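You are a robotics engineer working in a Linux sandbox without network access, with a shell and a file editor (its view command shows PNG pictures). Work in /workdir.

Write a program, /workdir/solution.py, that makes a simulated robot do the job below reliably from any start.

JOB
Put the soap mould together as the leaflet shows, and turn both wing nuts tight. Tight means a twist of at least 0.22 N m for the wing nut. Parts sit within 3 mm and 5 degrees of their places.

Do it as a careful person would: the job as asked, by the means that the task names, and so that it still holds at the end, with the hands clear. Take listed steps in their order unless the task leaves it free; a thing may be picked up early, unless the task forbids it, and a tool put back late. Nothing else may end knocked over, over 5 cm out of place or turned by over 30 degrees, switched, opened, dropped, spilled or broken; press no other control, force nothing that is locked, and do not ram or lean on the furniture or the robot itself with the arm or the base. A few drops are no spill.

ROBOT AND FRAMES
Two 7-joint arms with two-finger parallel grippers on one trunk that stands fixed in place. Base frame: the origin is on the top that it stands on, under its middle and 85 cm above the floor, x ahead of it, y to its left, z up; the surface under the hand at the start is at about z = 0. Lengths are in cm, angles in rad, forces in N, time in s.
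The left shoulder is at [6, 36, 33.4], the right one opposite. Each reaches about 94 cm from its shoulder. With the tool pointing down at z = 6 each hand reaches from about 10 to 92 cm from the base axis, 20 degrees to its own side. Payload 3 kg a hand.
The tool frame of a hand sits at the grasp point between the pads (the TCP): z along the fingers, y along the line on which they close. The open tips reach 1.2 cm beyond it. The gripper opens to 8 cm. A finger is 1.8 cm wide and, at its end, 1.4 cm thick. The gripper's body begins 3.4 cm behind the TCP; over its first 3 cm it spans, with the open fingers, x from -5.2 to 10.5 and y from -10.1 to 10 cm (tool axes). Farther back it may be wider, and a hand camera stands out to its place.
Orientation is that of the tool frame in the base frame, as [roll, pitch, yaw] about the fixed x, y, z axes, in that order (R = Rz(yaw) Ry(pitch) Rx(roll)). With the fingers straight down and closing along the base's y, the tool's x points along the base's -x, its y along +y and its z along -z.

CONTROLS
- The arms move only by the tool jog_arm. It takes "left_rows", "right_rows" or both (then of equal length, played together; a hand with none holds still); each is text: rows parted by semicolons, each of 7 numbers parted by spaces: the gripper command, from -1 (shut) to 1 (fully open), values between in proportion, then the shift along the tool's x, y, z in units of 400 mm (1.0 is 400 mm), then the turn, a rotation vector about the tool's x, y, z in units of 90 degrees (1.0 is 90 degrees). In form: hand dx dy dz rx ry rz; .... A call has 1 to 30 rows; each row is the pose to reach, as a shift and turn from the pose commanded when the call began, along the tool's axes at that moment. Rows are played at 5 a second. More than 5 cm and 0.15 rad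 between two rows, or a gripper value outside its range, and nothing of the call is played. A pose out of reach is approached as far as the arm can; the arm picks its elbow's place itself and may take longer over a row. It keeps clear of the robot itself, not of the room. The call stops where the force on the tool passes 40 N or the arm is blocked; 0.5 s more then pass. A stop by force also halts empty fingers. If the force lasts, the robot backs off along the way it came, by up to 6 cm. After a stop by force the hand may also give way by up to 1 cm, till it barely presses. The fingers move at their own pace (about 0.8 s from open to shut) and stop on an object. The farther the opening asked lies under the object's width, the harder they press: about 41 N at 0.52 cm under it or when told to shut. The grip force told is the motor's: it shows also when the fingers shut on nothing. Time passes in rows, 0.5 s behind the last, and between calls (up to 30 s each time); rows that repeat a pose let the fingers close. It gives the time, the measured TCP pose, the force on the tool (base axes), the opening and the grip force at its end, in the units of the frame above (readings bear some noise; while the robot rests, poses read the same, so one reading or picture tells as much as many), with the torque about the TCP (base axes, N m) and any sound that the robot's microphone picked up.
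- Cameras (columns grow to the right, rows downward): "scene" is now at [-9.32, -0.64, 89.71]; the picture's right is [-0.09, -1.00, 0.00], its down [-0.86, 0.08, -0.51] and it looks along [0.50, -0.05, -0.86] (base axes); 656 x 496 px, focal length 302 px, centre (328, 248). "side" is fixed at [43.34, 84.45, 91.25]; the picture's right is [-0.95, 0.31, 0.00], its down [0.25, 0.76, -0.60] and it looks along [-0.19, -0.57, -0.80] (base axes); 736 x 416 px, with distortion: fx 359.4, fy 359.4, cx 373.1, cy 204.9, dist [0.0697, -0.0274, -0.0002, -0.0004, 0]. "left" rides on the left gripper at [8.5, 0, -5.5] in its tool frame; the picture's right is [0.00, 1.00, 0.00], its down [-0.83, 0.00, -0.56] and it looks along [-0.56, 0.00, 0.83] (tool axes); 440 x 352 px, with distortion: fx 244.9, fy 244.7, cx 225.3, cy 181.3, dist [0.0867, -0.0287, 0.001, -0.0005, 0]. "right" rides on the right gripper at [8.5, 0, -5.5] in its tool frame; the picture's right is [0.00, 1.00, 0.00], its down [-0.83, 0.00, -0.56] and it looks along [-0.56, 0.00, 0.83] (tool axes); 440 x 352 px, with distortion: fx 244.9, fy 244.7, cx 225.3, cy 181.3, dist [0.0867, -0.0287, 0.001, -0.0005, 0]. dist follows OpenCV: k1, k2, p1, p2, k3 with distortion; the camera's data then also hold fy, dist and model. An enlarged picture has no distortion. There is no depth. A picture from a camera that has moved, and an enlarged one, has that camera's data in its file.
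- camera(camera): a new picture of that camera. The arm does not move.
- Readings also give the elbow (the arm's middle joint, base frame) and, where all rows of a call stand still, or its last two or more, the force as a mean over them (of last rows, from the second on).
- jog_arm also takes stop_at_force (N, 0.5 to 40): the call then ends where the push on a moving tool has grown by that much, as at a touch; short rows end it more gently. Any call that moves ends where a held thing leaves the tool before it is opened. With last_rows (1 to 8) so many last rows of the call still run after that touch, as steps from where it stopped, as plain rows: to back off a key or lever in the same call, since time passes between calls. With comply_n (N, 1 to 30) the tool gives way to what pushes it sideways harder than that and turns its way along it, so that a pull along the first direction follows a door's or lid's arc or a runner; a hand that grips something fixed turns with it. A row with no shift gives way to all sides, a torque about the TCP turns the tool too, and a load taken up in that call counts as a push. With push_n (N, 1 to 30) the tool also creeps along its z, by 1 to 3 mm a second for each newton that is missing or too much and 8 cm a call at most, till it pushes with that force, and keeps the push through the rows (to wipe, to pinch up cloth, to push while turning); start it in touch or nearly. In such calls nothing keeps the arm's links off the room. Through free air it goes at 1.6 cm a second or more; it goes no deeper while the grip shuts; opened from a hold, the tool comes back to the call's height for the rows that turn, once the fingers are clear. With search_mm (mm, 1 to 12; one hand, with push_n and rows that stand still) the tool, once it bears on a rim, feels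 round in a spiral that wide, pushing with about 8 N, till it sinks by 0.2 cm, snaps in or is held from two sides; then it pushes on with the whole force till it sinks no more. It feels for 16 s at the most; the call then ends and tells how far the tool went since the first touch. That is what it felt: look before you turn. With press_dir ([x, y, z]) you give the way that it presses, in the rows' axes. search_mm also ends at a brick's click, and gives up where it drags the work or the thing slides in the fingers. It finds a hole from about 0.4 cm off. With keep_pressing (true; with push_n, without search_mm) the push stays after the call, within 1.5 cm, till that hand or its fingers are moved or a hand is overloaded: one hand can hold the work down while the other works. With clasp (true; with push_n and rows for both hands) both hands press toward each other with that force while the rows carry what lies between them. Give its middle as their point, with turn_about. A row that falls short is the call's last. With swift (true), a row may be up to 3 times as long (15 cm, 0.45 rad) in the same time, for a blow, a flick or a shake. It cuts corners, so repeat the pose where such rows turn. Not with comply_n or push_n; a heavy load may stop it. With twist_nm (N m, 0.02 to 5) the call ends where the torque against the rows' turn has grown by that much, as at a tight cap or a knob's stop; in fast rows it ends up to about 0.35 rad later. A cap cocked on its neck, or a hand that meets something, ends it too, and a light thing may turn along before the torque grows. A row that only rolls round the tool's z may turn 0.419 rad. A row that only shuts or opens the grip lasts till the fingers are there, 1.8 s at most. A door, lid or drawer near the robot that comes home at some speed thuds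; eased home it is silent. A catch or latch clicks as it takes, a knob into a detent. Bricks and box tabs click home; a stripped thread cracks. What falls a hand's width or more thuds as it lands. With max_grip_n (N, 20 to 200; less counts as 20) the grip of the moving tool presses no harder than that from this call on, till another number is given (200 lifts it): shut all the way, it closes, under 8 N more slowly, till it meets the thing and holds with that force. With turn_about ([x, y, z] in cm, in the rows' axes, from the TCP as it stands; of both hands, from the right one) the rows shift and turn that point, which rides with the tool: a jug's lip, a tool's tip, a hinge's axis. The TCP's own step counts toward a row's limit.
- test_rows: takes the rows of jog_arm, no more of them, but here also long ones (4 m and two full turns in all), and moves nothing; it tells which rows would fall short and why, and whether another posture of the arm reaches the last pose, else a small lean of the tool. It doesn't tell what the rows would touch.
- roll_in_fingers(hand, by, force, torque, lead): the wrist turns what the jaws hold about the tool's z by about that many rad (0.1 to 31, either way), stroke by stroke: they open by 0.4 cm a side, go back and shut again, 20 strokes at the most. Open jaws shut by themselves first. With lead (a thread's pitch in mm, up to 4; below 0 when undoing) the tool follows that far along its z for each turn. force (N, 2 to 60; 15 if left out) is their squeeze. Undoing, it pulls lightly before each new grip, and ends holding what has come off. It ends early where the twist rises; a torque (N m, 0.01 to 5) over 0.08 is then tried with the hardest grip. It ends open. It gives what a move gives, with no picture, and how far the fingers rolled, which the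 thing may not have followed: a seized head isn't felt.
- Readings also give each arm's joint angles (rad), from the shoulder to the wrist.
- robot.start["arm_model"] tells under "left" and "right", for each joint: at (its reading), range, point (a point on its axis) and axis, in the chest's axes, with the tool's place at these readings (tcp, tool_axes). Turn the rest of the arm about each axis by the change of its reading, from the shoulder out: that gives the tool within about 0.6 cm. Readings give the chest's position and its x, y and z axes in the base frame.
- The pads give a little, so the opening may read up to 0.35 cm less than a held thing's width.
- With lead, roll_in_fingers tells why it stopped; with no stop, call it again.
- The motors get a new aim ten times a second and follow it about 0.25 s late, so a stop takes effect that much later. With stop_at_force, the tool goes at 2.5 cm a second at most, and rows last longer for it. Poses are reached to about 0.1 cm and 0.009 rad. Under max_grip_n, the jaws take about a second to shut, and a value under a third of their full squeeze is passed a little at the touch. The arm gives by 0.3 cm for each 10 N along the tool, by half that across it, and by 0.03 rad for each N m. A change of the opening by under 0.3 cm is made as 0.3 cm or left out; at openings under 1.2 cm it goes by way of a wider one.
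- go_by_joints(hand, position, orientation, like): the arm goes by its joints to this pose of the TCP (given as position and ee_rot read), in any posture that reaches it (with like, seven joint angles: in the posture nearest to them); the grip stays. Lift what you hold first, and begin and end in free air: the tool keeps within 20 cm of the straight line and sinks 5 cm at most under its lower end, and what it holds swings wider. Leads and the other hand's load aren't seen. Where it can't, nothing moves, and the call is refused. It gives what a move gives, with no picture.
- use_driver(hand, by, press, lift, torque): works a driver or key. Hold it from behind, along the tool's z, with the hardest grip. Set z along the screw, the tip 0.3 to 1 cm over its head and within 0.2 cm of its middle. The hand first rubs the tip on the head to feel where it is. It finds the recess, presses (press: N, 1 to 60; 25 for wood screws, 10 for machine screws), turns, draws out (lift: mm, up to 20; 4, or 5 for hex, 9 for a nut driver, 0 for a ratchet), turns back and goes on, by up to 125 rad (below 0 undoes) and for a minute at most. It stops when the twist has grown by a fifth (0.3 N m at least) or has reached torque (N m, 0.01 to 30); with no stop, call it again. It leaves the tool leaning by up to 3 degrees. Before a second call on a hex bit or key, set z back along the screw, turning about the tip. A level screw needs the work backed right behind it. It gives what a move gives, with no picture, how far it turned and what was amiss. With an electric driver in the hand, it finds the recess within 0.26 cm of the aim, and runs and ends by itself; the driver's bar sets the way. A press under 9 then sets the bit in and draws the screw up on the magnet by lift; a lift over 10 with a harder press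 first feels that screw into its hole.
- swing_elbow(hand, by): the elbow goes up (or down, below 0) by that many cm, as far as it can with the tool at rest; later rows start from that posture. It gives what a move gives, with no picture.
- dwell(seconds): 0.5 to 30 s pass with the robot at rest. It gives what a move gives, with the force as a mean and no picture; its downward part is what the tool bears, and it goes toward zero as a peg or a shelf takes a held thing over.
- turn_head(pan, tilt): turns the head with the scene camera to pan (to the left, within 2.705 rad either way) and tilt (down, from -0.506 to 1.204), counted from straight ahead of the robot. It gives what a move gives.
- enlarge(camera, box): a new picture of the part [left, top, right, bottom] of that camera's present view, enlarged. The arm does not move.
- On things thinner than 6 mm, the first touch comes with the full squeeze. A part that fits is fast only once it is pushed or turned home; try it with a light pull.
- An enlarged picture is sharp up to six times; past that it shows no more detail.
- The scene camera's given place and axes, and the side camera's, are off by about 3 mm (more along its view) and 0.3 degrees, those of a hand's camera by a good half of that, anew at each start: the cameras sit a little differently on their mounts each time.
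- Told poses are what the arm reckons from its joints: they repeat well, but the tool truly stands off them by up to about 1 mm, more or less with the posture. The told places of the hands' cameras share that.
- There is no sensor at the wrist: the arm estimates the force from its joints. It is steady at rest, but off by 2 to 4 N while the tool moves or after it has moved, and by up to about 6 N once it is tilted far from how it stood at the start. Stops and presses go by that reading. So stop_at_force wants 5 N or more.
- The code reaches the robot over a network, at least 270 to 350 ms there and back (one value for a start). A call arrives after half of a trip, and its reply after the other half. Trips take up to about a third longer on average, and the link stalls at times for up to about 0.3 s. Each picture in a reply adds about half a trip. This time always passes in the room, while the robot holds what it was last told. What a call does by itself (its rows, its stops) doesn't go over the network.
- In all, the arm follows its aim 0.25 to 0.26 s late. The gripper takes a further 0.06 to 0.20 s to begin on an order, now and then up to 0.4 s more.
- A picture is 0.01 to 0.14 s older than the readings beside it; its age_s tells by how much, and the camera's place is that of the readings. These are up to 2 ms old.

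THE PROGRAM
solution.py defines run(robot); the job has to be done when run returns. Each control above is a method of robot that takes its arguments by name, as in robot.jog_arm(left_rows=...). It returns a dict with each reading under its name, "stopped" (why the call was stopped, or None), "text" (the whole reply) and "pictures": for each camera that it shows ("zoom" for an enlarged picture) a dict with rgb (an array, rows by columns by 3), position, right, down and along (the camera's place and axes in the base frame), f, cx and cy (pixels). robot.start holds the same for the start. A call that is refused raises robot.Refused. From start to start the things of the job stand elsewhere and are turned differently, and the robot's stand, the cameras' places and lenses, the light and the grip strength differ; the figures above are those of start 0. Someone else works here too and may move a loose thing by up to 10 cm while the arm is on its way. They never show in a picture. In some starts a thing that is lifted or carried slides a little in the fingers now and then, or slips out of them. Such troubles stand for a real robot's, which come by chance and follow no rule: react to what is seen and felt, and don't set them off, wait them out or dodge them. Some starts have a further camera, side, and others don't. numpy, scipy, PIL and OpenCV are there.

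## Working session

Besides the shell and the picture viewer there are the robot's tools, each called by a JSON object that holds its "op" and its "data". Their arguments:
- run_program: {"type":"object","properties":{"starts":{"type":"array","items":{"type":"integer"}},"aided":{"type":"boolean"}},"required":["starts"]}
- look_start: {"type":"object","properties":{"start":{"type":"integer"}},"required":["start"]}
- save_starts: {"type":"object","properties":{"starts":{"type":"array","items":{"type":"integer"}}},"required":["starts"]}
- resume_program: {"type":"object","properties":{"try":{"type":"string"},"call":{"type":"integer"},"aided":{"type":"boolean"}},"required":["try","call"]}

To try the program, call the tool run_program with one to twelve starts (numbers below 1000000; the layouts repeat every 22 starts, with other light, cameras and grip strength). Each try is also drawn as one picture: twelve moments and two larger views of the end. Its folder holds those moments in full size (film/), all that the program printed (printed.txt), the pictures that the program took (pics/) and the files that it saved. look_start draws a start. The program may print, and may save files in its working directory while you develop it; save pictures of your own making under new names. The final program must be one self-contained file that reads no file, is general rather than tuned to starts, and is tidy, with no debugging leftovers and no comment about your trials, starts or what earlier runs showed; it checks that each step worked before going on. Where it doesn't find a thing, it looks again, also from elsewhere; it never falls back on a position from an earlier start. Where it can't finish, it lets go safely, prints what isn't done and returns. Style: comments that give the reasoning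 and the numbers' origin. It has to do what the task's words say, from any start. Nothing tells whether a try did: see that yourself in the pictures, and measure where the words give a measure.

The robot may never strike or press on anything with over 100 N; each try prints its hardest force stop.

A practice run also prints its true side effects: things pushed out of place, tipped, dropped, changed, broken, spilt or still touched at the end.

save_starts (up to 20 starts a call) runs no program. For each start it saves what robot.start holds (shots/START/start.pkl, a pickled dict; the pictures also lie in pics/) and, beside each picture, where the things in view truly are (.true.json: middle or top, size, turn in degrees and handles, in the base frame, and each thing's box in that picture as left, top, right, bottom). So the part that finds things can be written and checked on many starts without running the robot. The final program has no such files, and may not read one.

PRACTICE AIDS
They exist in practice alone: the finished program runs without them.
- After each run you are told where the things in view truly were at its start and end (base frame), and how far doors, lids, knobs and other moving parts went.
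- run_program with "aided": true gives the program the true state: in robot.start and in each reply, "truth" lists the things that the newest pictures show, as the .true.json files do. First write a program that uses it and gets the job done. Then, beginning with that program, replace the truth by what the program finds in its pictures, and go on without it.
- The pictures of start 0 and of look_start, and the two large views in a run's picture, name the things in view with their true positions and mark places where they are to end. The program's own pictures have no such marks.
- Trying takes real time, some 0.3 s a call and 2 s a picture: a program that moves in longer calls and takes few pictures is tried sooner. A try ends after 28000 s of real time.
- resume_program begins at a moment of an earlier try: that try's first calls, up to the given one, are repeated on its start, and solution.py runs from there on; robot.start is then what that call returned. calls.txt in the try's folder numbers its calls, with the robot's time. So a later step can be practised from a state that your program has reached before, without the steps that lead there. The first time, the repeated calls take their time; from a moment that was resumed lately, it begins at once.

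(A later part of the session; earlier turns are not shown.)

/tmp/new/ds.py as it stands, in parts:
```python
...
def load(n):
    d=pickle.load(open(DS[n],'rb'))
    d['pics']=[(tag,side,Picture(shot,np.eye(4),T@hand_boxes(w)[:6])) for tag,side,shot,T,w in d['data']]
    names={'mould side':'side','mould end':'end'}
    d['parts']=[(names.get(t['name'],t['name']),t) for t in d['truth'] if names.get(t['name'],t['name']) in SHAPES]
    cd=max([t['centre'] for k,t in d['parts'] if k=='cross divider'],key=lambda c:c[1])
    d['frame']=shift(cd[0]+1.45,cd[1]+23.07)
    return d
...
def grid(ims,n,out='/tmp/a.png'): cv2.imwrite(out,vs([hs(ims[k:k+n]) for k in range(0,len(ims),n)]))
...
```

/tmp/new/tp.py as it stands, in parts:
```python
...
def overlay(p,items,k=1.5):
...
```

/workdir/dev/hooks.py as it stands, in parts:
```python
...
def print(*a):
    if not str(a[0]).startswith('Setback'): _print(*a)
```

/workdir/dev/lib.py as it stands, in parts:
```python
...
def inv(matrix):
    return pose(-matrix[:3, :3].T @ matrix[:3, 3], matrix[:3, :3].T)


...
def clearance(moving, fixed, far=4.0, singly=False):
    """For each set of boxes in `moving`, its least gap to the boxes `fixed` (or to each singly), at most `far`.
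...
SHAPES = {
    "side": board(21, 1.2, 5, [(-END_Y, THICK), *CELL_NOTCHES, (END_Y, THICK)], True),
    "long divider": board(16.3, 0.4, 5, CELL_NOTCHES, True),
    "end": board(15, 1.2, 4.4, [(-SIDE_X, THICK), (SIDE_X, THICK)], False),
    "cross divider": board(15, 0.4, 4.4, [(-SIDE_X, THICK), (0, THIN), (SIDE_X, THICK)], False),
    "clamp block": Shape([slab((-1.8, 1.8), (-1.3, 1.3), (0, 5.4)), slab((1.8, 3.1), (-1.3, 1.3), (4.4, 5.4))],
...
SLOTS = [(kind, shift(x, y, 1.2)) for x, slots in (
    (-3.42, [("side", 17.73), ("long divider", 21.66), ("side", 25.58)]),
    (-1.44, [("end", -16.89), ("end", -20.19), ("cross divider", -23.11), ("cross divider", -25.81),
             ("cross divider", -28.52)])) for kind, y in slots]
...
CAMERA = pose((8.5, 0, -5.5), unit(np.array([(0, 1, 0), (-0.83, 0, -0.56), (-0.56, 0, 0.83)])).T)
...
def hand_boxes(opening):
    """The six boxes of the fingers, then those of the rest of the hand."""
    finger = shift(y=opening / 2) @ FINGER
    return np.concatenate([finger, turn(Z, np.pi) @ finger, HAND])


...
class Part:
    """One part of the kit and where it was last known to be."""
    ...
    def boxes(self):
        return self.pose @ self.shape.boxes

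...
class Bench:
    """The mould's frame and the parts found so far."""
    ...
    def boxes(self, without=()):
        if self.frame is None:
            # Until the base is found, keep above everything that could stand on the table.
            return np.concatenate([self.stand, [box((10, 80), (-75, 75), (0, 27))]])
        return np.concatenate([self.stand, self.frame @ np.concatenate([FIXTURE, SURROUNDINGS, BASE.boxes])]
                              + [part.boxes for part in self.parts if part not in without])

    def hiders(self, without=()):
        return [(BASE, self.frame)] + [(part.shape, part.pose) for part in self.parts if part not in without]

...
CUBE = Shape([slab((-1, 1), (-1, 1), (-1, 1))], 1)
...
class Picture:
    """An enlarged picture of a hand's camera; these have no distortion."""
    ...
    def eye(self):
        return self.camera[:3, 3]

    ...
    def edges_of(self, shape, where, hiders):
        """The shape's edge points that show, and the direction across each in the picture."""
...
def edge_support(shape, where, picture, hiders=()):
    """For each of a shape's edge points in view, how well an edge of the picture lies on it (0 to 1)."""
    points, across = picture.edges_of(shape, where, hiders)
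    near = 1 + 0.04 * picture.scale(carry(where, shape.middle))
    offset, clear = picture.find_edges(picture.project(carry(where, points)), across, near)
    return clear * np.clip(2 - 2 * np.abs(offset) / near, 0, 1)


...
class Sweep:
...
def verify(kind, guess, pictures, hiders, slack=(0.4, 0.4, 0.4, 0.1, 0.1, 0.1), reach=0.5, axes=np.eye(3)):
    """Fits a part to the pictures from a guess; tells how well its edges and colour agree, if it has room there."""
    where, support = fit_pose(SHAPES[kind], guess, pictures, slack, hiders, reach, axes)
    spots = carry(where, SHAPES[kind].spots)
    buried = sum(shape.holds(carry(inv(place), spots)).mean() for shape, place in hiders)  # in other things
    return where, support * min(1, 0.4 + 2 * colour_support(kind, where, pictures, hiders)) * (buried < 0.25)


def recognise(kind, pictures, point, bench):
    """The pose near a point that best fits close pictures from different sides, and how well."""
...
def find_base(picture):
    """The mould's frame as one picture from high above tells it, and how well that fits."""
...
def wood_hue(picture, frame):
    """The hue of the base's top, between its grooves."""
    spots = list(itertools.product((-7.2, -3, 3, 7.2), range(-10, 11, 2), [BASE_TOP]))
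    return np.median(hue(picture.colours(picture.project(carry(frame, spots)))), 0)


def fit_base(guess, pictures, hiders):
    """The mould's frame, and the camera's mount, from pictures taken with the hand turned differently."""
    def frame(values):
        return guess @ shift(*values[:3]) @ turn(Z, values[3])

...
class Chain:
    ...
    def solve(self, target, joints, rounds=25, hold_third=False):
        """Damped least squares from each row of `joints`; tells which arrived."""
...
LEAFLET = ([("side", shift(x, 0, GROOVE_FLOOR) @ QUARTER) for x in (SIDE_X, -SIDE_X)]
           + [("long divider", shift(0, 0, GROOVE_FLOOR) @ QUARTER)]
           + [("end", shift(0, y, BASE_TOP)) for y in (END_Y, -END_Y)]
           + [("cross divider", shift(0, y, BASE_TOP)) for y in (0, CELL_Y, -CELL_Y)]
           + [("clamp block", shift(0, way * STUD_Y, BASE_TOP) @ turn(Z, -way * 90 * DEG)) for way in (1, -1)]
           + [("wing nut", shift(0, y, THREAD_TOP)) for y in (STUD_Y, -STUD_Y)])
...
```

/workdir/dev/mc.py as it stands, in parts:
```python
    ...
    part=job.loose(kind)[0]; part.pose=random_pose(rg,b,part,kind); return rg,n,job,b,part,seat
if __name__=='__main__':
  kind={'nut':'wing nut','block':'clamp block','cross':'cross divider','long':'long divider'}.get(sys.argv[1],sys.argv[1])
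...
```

View /tmp/a.png

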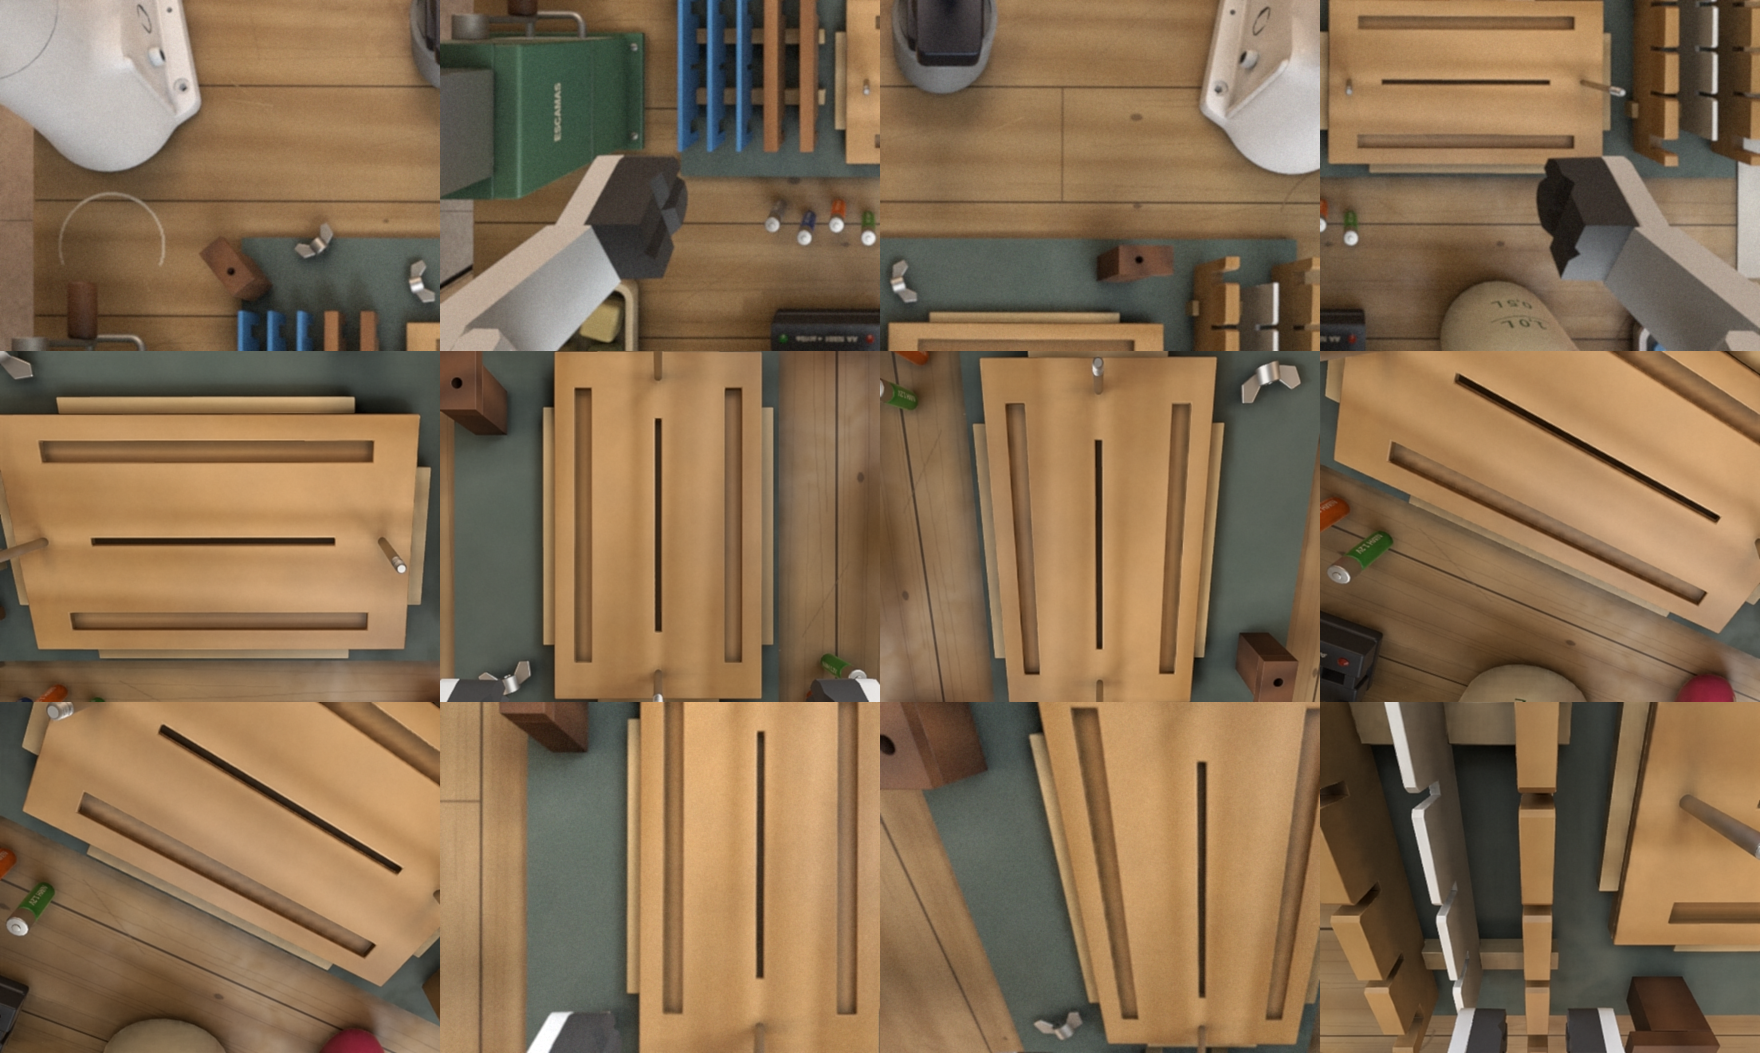

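View /tmp/b.png

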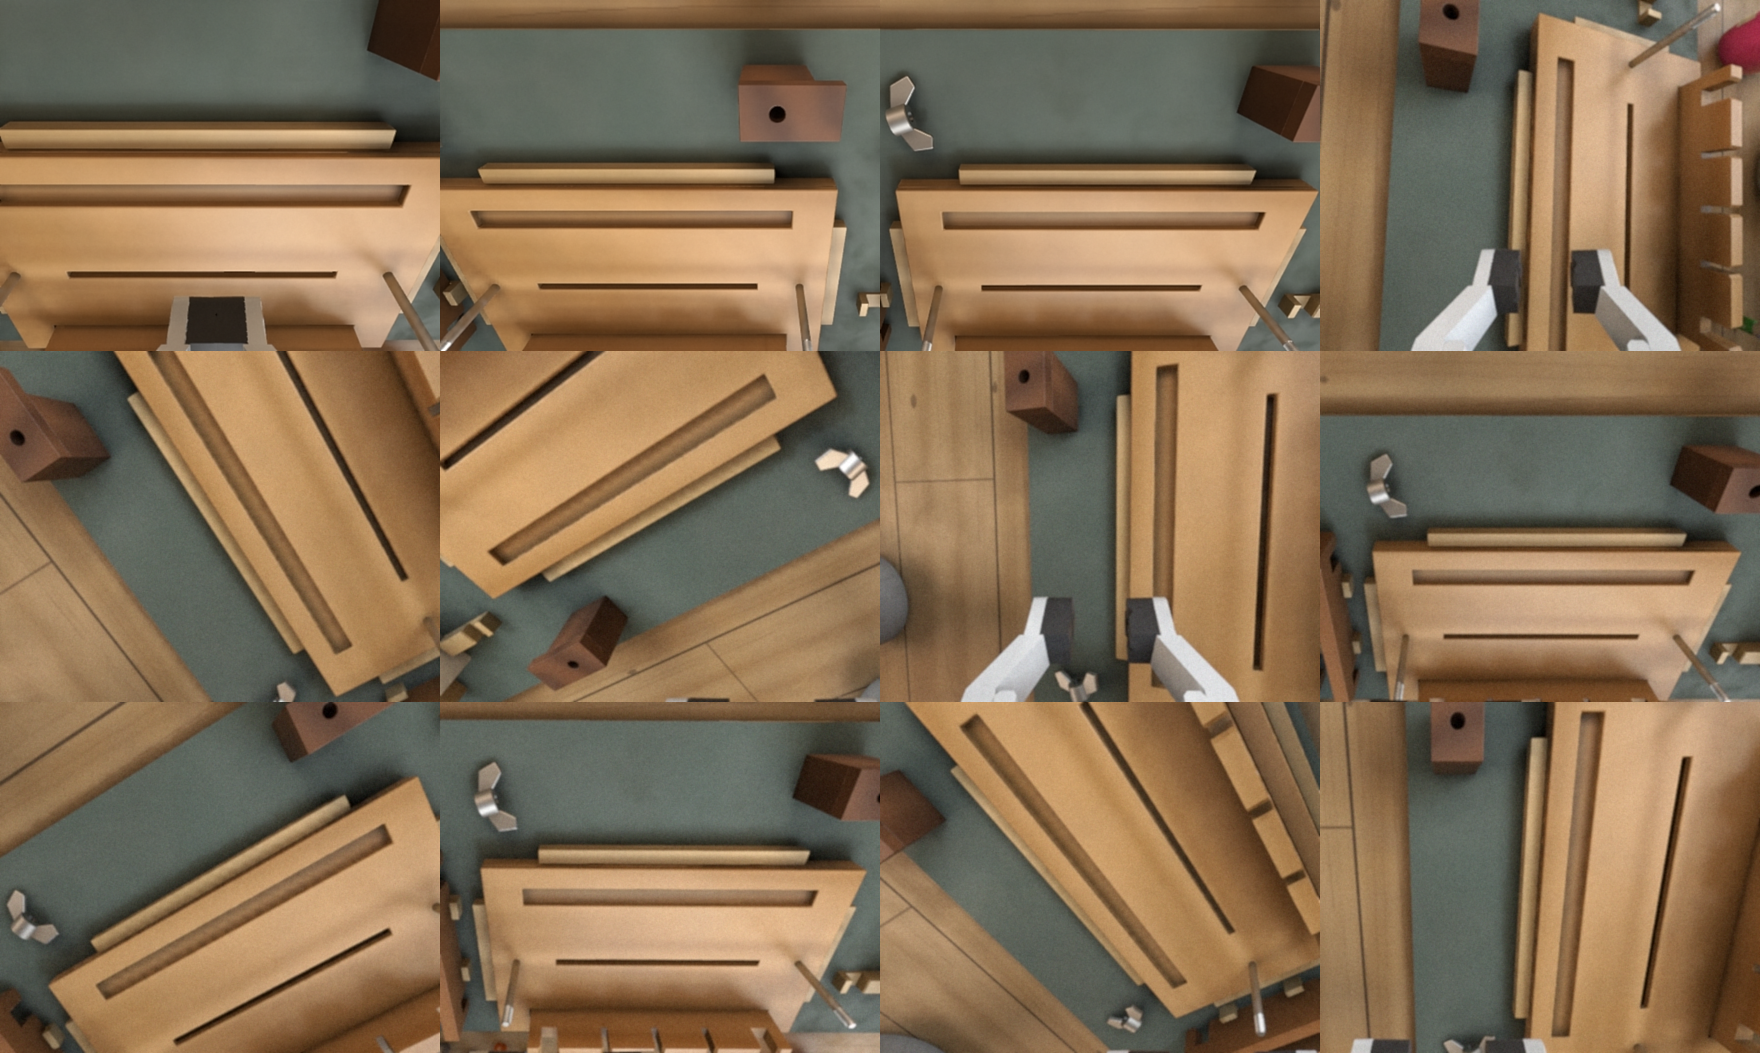

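```bash
cd /workdir; cat runs/051_start178/pics/123_zoom.json; echo; cat dev/tp.py dev/show.py; sed -n 1,60p dev/ds.py
```

```text
{"position": [36.97, 4.65, 27.5], "right": [1.0, 0.0021, -0.0039], "down": [0.0021, -1.0, 0.0014], "along": [-0.0039, -0.0014, -1.0], "f": 374.2, "cx": 320.8, "cy": 208.7, "age_s": 0.02}
from ds import *
def tape(run):
    d=pickle.load(open(f'/workdir/runs/{run}/tape.pkl','rb'))
    for name,k,r in d['tape'][1:]:
        if isinstance(r,dict):
            for p in (r.get('pictures') or {}).values(): p['rgb']=cv2.imdecode(p['rgb'],1)
    return d
class Refused(Exception): pass
class End(BaseException): pass
class Replay:
    Refused=Refused
    def __init__(s,d): s.t=d['tape']; s.start=s.t[0][2]; s.i=0
    def __getattr__(s,name):
        def call(**k):
            s.i+=1
            if s.i>=len(s.t) or s.t[s.i][0]!=name: raise End(f'{s.i} {name} {k}')
            r=s.t[s.i][2]
            if isinstance(r,str): raise Refused(r)
            return r
        return call
def job_at(run,call):
    """a Job with the state saved at that call and the readings of then"""
    d=tape(run); job=Job(Replay(d)); s=pickle.loads(d['states'][call]); n=d['resume'][0] if d['resume'] else 0
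    for i,(name,k,r) in enumerate(d['tape'][1:]):
        if n>=call: break
        if isinstance(r,dict):
            n+=1; job.left.robot.i=i+1
            if name not in('enlarge','camera','test_rows'): job.left.readings.update(r)
    job.bench.frame=s['frame']
    for q in s['parts']:
        p=Part(q['kind'],q['pose']); p.__dict__.update(q); job.bench.parts.append(p)
    for a in job.arms: a.__dict__.update(s['arms'][a.side])
    return job
import os,lib
def fits(run):
    """[(call,name,args,kwargs,result,truth)] with today's classes"""
    d=pickle.load(open(f'/workdir/runs/{run}/tape.pkl','rb')); cache={}
    def back(x):
        if isinstance(x,dict):
            if 'PIC' in x:
                p=Picture.__new__(Picture); p.__dict__.update(x['v']); p.fingers=[(CUBE,f) for f in p.fingers]
                if x['PIC'] not in cache: cache[x['PIC']]=cv2.imdecode(d['pics'][x['PIC']],1).astype(np.float32)
                p.rgb=cache[x['PIC']]; return p
            if 'SHAPE' in x: n=x['SHAPE']; return assembly(n) if isinstance(n,tuple) else SHAPES.get(n) or getattr(lib,n)
            if 'BENCH' in x:
                b=Bench(); b.frame,b.stand,ps=x['BENCH']
                for q in ps: p=Part(q['kind'],q['pose']); p.__dict__.update(q); b.parts.append(p)
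                return b
        return [back(y) for y in x] if isinstance(x,list) else x
    class F:
        def __init__(s,f): s.n,s.name,s.f,s.truth=f[0],f[1],f,f[5]
        a=property(lambda s: back(s.f[2])); k=property(lambda s:{n:back(v) for n,v in s.f[3].items()}); r=property(lambda s: back(s.f[4]))
    return [F(f) for f in d['fits']]
def overlay(p,items,k=1.5):
    k=k if p.size[0]<500 else k/2
    im=cv2.resize(bgr(p),None,fx=k,fy=k,interpolation=cv2.INTER_CUBIC)
    for j,(shape,where,h) in enumerate(items):
        pts,ac=p.edges_of(shape,where,h); s=edge_support(shape,where,p,h)
        for (u,v),g in zip((p.project(carry(where,pts))+.5)*k-.5,s):
            cv2.circle(im,(int(round(u*16)),int(round(v*16))),14,[(0,255,0),(255,255,0)][j%2] if g>.2 else (0,0,255),-1,cv2.LINE_AA,4)
    return im
from tp import *
calls=list(map(int,sys.argv[2:])); ims={}
for f in fits(sys.argv[1]):
    if f.n in calls:
        a,r=f.a,f.r
        if f.name=='fit_pose': ps,items=a[2],[(a[0],r[0],a[4] if len(a)>4 else f.k.get('hiders',()))]
        elif f.name=='verify': ps,items=a[2],[(SHAPES[a[0]],r[0],a[3])]
        elif f.name=='recognise': ps,items=a[1],[(SHAPES[a[0]],r[0],a[3].hiders())]
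        else: ps,items=[a[1]],[(SHAPES[a[0]],w,()) for w,s in r[:3]]
        for i,p in enumerate(ps): ims.setdefault((f.n,i),(p,[]))[1].extend(items)
K=float(os.environ.get('K',1.5))
grid([overlay(p,items,K) for p,items in ims.values()],int(os.environ.get('N',2)))
import sys,pickle,glob,re,time
sys.path.insert(0,'/workdir/dev')
from lib import *
from u import vs,hs
np.set_printoptions(suppress=True,precision=2,linewidth=170)
DS={int(re.search(r'start(\d+)',f).group(1)):f for f in sorted(glob.glob('/workdir/runs/01[89]_start*/data.pkl'))}
DS=dict(sorted(DS.items()))
def load(n):
    d=pickle.load(open(DS[n],'rb'))
    d['pics']=[(tag,side,Picture(shot,np.eye(4),T@hand_boxes(w)[:6])) for tag,side,shot,T,w in d['data']]
    names={'mould side':'side','mould end':'end'}
    d['parts']=[(names.get(t['name'],t['name']),t) for t in d['truth'] if names.get(t['name'],t['name']) in SHAPES]
    cd=max([t['centre'] for k,t in d['parts'] if k=='cross divider'],key=lambda c:c[1])
    d['frame']=shift(cd[0]+1.45,cd[1]+23.07)
    return d
def bgr(p): return np.clip(p.rgb[:,:,::-1],0,255).astype(np.uint8).copy()
def grid(ims,n,out='/tmp/a.png'): cv2.imwrite(out,vs([hs(ims[k:k+n]) for k in range(0,len(ims),n)]))
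def draw(p,items,hiders=(),k=2,crop=None):
    im=cv2.resize(bgr(p),None,fx=k,fy=k,interpolation=cv2.INTER_CUBIC)
    for shape,where in items:
        h=[x for x in hiders if x[1] is not where]
        pts,ac=p.edges_of(shape,where,h); s=edge_support(shape,where,p,h)
        for (u,v),g in zip((p.project(carry(where,pts))+.5)*k-.5,s):
            cv2.circle(im,(int(round(u*16)),int(round(v*16))),14,(0,255,0) if g>.2 else (0,0,255),-1,cv2.LINE_AA,4)
    return im
def guess_of(kind,t):
    return pose(t['centre'])@turn(Z,t['yaw']*DEG)@pose(-SHAPES[kind].middle)
DSLOTS=[('side',-3.45,17.8),('long divider',-3.45,21.7),('side',-3.45,25.6),('end',-1.45,-16.9),('end',-1.45,-20.2),('cross divider',-1.45,-23.1),('cross divider',-1.45,-25.8),('cross divider',-1.45,-28.5)]
def cal(n):
    d=load(n); g=find_base(d['pics'][0][2])[0]; d['F']={}
    for side in('right','left'):
        ps=[p for t,s,p in d['pics'] if s==side and t in('over','base')]
        f,m=fit_base(g,ps,[]); d['F'][side]=f; d['mount']=m
        for t,s,p in d['pics']:
            if s==side: p.camera=p.told@m; p.wood=wood_hue(ps[0],f)
    d['frame']=d['F']['left']
    return d
def ds_mosaic(d):
    """stitch the dataset's tiles over the upscaled overview"""
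    shots=[x[2] for x in d['data'] if x[0] in('over','tile') and x[1]=='left']
    o=shots[0]; H,W=o['rgb'].shape[:2]; can=np.zeros((2*H,2*W,3),np.uint8)
    for t in shots:
        k=2*o['f']/t['f']; M=np.array([[k,0,2*o['cx']-.5-k*(t['cx']-.5)],[0,k,2*o['cy']-.5-k*(t['cy']-.5)]])
        cv2.warpAffine(np.ascontiguousarray(t['rgb']),M,(2*W,2*H),can,cv2.INTER_LINEAR,cv2.BORDER_TRANSPARENT)
    p0=d['pics'][0][2]
    p=Picture(dict(o,rgb=can,f=2*o['f'],cx=2*o['cx'],cy=2*o['cy']),np.eye(4),[f for _,f in p0.fingers],p0.wood); p.camera=p0.camera
    return p
def bench_of(d):
    b=Bench(); b.frame=F=d['frame']
    b.parts=[Part(k,F@shift(x,y,1.2)) for k,x,y in DSLOTS if any(kk==k and np.linalg.norm(np.array(t['centre'][:2])-F[:2,3]-(x,y))<1 for kk,t in d['parts'])]
    return b
def sub(f,a,b):
    f=glob.glob(f'/workdir/dev/src/{f}*')[0]; s=open(f).read(); assert s.count(a)==1,(f,s.count(a),a); open(f,'w').write(s.replace(a,b))
```

```bash
cd /workdir; cat > dev/f0.py <<'E'
"""pictures of a clean run"""
from tp import *
import json
def shot(run,k):
    f=f'/workdir/runs/{run}/pics/{k:03d}_zoom'; return dict(json.load(open(f+'.json')),rgb=cv2.imread(f+'.png')[:,:,::-1].copy())
def nums(run): return sorted(int(os.path.basename(f).split('_')[0]) for f in glob.glob(f'/workdir/runs/{run}/pics/*_zoom.png'))
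def pic(run,k,mount=np.eye(4),wood=None,w=8):
    s=shot(run,k); p=Picture(s,mount,[],wood); p.fingers=[(CUBE,f) for f in p.told@inv(CAMERA)@hand_boxes(w)[:6]]; return p
def mosaic_of(run,k,mount=np.eye(4),wood=None):
    lens=json.load(open(f'/workdir/runs/{run}/pics/000_left.json')); size=np.array([440,352])
    whole={"rgb":np.zeros((*2*size[::-1],3),np.uint8),**{n:2*lens[n] for n in("f","cx","cy")}}
    for j in range(4):
        t=shot(run,k+j); r=whole['f']/t['f']; o=[whole[n]-.5-r*(t[n]-.5) for n in('cx','cy')]
        cv2.warpAffine(t['rgb'],np.c_[r*np.eye(2),o],(2*size).tolist(),whole['rgb'],cv2.INTER_LINEAR,cv2.BORDER_TRANSPARENT)
    p=Picture({**t,**whole},mount,[],wood); p.fingers=[(CUBE,f) for f in p.told@inv(CAMERA)@hand_boxes(8)[:6]]; return p
def first(run):
    n=nums(run); m=mosaic_of(run,n[0]); b=Bench(); b.frame,s=find_base(m); b.parts=[Part(k,b.frame@x) for k,x in SLOTS]
    ps=[m]+[pic(run,k) for k in n[4:7]]; b.frame,mount=fit_base(b.frame,ps,b.hiders()[1:])
    for p in ps: p.camera=p.told@mount
    wood=np.median([wood_hue(p,b.frame) for p in ps],0)
    for p in ps: p.wood=wood
    b.parts=[Part(k,b.frame@x) for k,x in SLOTS]
    return b,ps,mount,wood
def aim_of(ps):
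    rays=np.array([p.rays(p.size/2.) for p in ps]); sq=np.eye(3)-rays[:,:,None]*rays[:,None]
    return np.linalg.solve(sq.sum(0),sum(s@p.eye for s,p in zip(sq,ps)))
def rp(b,T): T=inv(b.frame)@T; return f"{T[:3,3].round(1)} r{Rotation.from_matrix(T[:3,:3]).as_euler('xyz',degrees=True).round()}"
E
cat > dev/f1.py <<'E'
from f0 import *
play=(0.3,0.05,0.02,0.02,0.005,0.005)
for run in sys.argv[1:]:
    b,ps,mount,wood=first(run)
    print(run,b.frame[:2,3].round(1),[round(float(verify(p.kind,p.pose,ps[:1],b.hiders((p,)),play,.3)[1]),2) for p in b.parts],flush=True)
E
dev/par dev/f1.py "$(ls runs | grep -E '^(051|046)' | tr '\n' ' ')" "$(ls runs | grep -E '^(045|044)' | tr '\n' ' ')"
```

```text
046_start165 [36.6  3.2] [0.61, 0.69, 0.53, 0.7, 0.73, 0.72, 0.72, 0.66]
046_start166 [31.7 -1.7] [0.63, 0.7, 0.59, 0.06, 0.72, 0.83, 0.82, 0.72]
046_start167 [36.8 -6.8] [0.63, 0.72, 0.6, 0.73, 0.12, 0.81, 0.79, 0.76]
046_start168 [36.8 -1.8] [0.64, 0.72, 0.6, 0.76, 0.75, 0.82, 0.81, 0.77]
046_start169 [31.8  3.2] [0.63, 0.72, 0.64, 0.73, 0.77, 0.74, 0.75, 0.7]
046_start170 [31.8  3.2] [0.63, 0.73, 0.6, 0.74, 0.75, 0.74, 0.74, 0.72]
046_start171 [36.7 -1.9] [0.63, 0.71, 0.58, 0.75, 0.75, 0.79, 0.8, 0.74]
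046_start172 [36.7  3.3] [0.64, 0.73, 0.67, 0.76, 0.05, 0.76, 0.77, 0.73]
051_start173 [36.7 -1.7] [0.6, 0.65, 0.52, 0.69, 0.72, 0.78, 0.78, 0.64]
051_start174 [31.7  8.3] [0.7, 0.76, 0.52, 0.6, 0.02, 0.81, 0.8, 0.76]
051_start175 [31.8 -1.9] [0.62, 0.72, 0.57, 0.73, 0.73, 0.77, 0.79, 0.77]
051_start176 [31.7  3.2] [0.65, 0.74, 0.61, 0.74, 0.77, 0.75, 0.75, 0.72]
051_start177 [36.7 -1.7] [0.6, 0.67, 0.53, 0.08, 0.7, 0.79, 0.78, 0.71]
051_start178 [36.8  8.3] [0.62, 0.69, 0.45, 0.5, 0.66, 0.72, 0.72, 0.71]
051_start179 [36.7  3.2] [0.67, 0.76, 0.65, 0.79, 0.76, 0.76, 0.78, 0.73]
051_start180 [31.7  3.2] [0.6, 0.69, 0.55, 0.72, 0.72, 0.72, 0.75, 0.68]
044_start146 [36.7 -1.8] [0.64, 0.74, 0.62, 0.76, 0.75, 0.82, 0.8, 0.77]
044_start150 [36.8  3.2] [0.66, 0.74, 0.65, 0.76, 0.04, 0.77, 0.77, 0.76]
044_start151 [36.6 -1.8] [0.61, 0.68, 0.56, 0.72, 0.73, 0.8, 0.8, 0.69]
044_start152 [31.7  8.3] [0.65, 0.72, 0.48, 0.65, 0.02, 0.79, 0.79, 0.75]
044_start153 [31.7 -1.7] [0.64, 0.73, 0.6, 0.74, 0.76, 0.79, 0.81, 0.77]
044_start154 [31.9  3.3] [0.64, 0.72, 0.64, 0.76, 0.75, 0.75, 0.77, 0.71]
044_start155 [36.7 -1.9] [0.65, 0.73, 0.62, 0.08, 0.77, 0.84, 0.85, 0.78]
044_start156 [36.8  8.2] [0.66, 0.74, 0.44, 0.55, 0.71, 0.79, 0.78, 0.75]
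045_start157 [36.7  3.3] [0.64, 0.72, 0.57, 0.73, 0.75, 0.73, 0.73, 0.67]
045_start158 [31.8  3.1] [0.6, 0.7, 0.6, 0.72, 0.71, 0.71, 0.71, 0.71]
045_start159 [36.6 -1.8] [0.61, 0.69, 0.55, 0.71, 0.72, 0.76, 0.8, 0.68]
045_start160 [36.8  8.3] [0.64, 0.7, 0.49, 0.51, 0.66, 0.78, 0.77, 0.72]
045_start161 [36.6 -1.8] [0.66, 0.74, 0.64, 0.74, 0.05, 0.8, 0.82, 0.75]
045_start162 [36.8  3.2] [0.63, 0.73, 0.59, 0.75, 0.74, 0.72, 0.75, 0.72]
045_start163 [36.7 -2. ] [0.65, 0.71, 0.58, 0.3, 0.74, 0.81, 0.81, 0.76]
045_start164 [36.6 -1.6] [0.65, 0.73, 0.6, 0.77, 0.77, 0.8, 0.81, 0.77]
```

```bash
cd /workdir; cat > dev/f2.py <<'E'
from f0 import *
def split(shape,where,ps,h):
    S=[[],[]]
    for p in ps:
        pts,_=p.edges_of(shape,where,h); s=edge_support(shape,where,p,h)
        idx=[np.flatnonzero((shape.points==q).all(1))[0] for q in pts]; L=np.abs(shape.ways[idx,0])>.8
        S[0]+=list(s[L]); S[1]+=list(s[~L])
    return [(round(float(np.mean(x)),2) if x else 0,len(x)) for x in S]
if __name__=='__main__':
    run='051_start178'; b,ps,ml,wl=first(run)
    pr=[pic(run,k) for k in (62,64,67)]; _,mr=fit_base(b.frame,pr,b.hiders()[1:])
    for p in pr: p.camera=p.told@mr
    wr=np.median([wood_hue(p,b.frame) for p in pr],0)
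    b.parts.pop(2); ims=[]
    for ks,side in (((69,71),'r'),((83,85),'l'),((88,90),'l'),((93,95),'l'),((106,108),'l'),((110,113),'l'),((123,125),'r'),((161,163),'l'),((174,176),'r'),((183,185),'r'),((187,189),'r'),((197,199),'l'),((201,204),'l')):
        if ks[0]==161: b.parts[0].pose=b.frame@LEAFLET[0][1]
        P=[pic(run,k,*((ml,wl) if side=='l' else (mr,wr))) for k in ks]; pt=aim_of(P)
        w,s=recognise('side',P,pt,b); sh=SHAPES['side']; h=b.hiders()
        print(ks,'aim',(pt-b.frame[:3,3]).round(1),f'{s:.2f}',rp(b,w),split(sh,w,P,h),'clear',round(float(clearance(w@sh.boxes,b.boxes())),2),flush=True)
        if s>.4: ims+=[overlay(p,[(sh,w,h)],1) for p in P]
    grid(ims[:12],4)
E
dev/py dev/f2.py
```

```text
(69, 71) aim [ 5.8 -1.5  3.1] 0.28 [ 2.  -1.4  8.5] r[143. -20. 103.] [(0.12, 237), (0.23, 112)] clear -1.81
(83, 85) aim [-7.8 -0.5  2. ] 0.29 [-5.3 -0.1  3.9] r[129.   5. -92.] [(0.4, 238), (0.11, 142)] clear -2.15
(88, 90) aim [-5.7 -5.1  4.3] 0.26 [-6.2 -3.3  2.7] r[35.  0. 90.] [(0.4, 232), (0.13, 260)] clear -0.37
(93, 95) aim [-6.5  6.7  5.8] 0.32 [-5.9  3.5  7.6] r[166.  14. -94.] [(0.38, 192), (0.1, 77)] clear -2.16
(106, 108) aim [140.8 330.5 748.4] 0.00 [-79.  -52.1  93.3] r[ 90.   0. -90.] [(0, 0), (0, 0)] clear 4.0
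(110, 113) aim [-6.3 -9.6 23.5] 0.25 [-8.1 -9.7 21.8] r[123.  16.  70.] [(0.62, 20), (0, 0)] clear 4.0
(123, 125) aim [-8.  -0.7 -3.5] 0.15 [-5.7  0.4  5.2] r[165. -14. -97.] [(0.17, 178), (0.09, 45)] clear -4.33
(161, 163) aim [-6.7  0.6 -2. ] 0.53 [-8.2 -0.3  2.2] r[163.   1.  90.] [(0.74, 164), (0.27, 126)] clear -3.02
(174, 176) aim [-9.5  0.6 -0.4] 0.59 [-5.8  0.2  2.5] r[144.  -1. -90.] [(0.43, 201), (0.17, 19)] clear -2.93
(183, 185) aim [-7.8  0.2 -3. ] 0.64 [-8.7  0.4  2.5] r[162.  -0.  90.] [(0.48, 208), (0.12, 70)] clear -2.73
(187, 189) aim [-6.4 -0.4  0.3] 0.17 [-4.7  0.5  1.2] r[ 90.   4. -89.] [(0.43, 90), (0.13, 127)] clear -2.51
(197, 199) aim [-7.6 -0.2  1.7] 0.19 [-7.2  1.   5.1] r[180.   0. -99.] [(0.19, 189), (0.19, 49)] clear -2.59
(201, 204) aim [-5.8 -5.1  4.4] 0.25 [-2.8 -3.8  6.3] r[147.   6. -85.] [(0.32, 228), (0.12, 129)] clear -1.9
```

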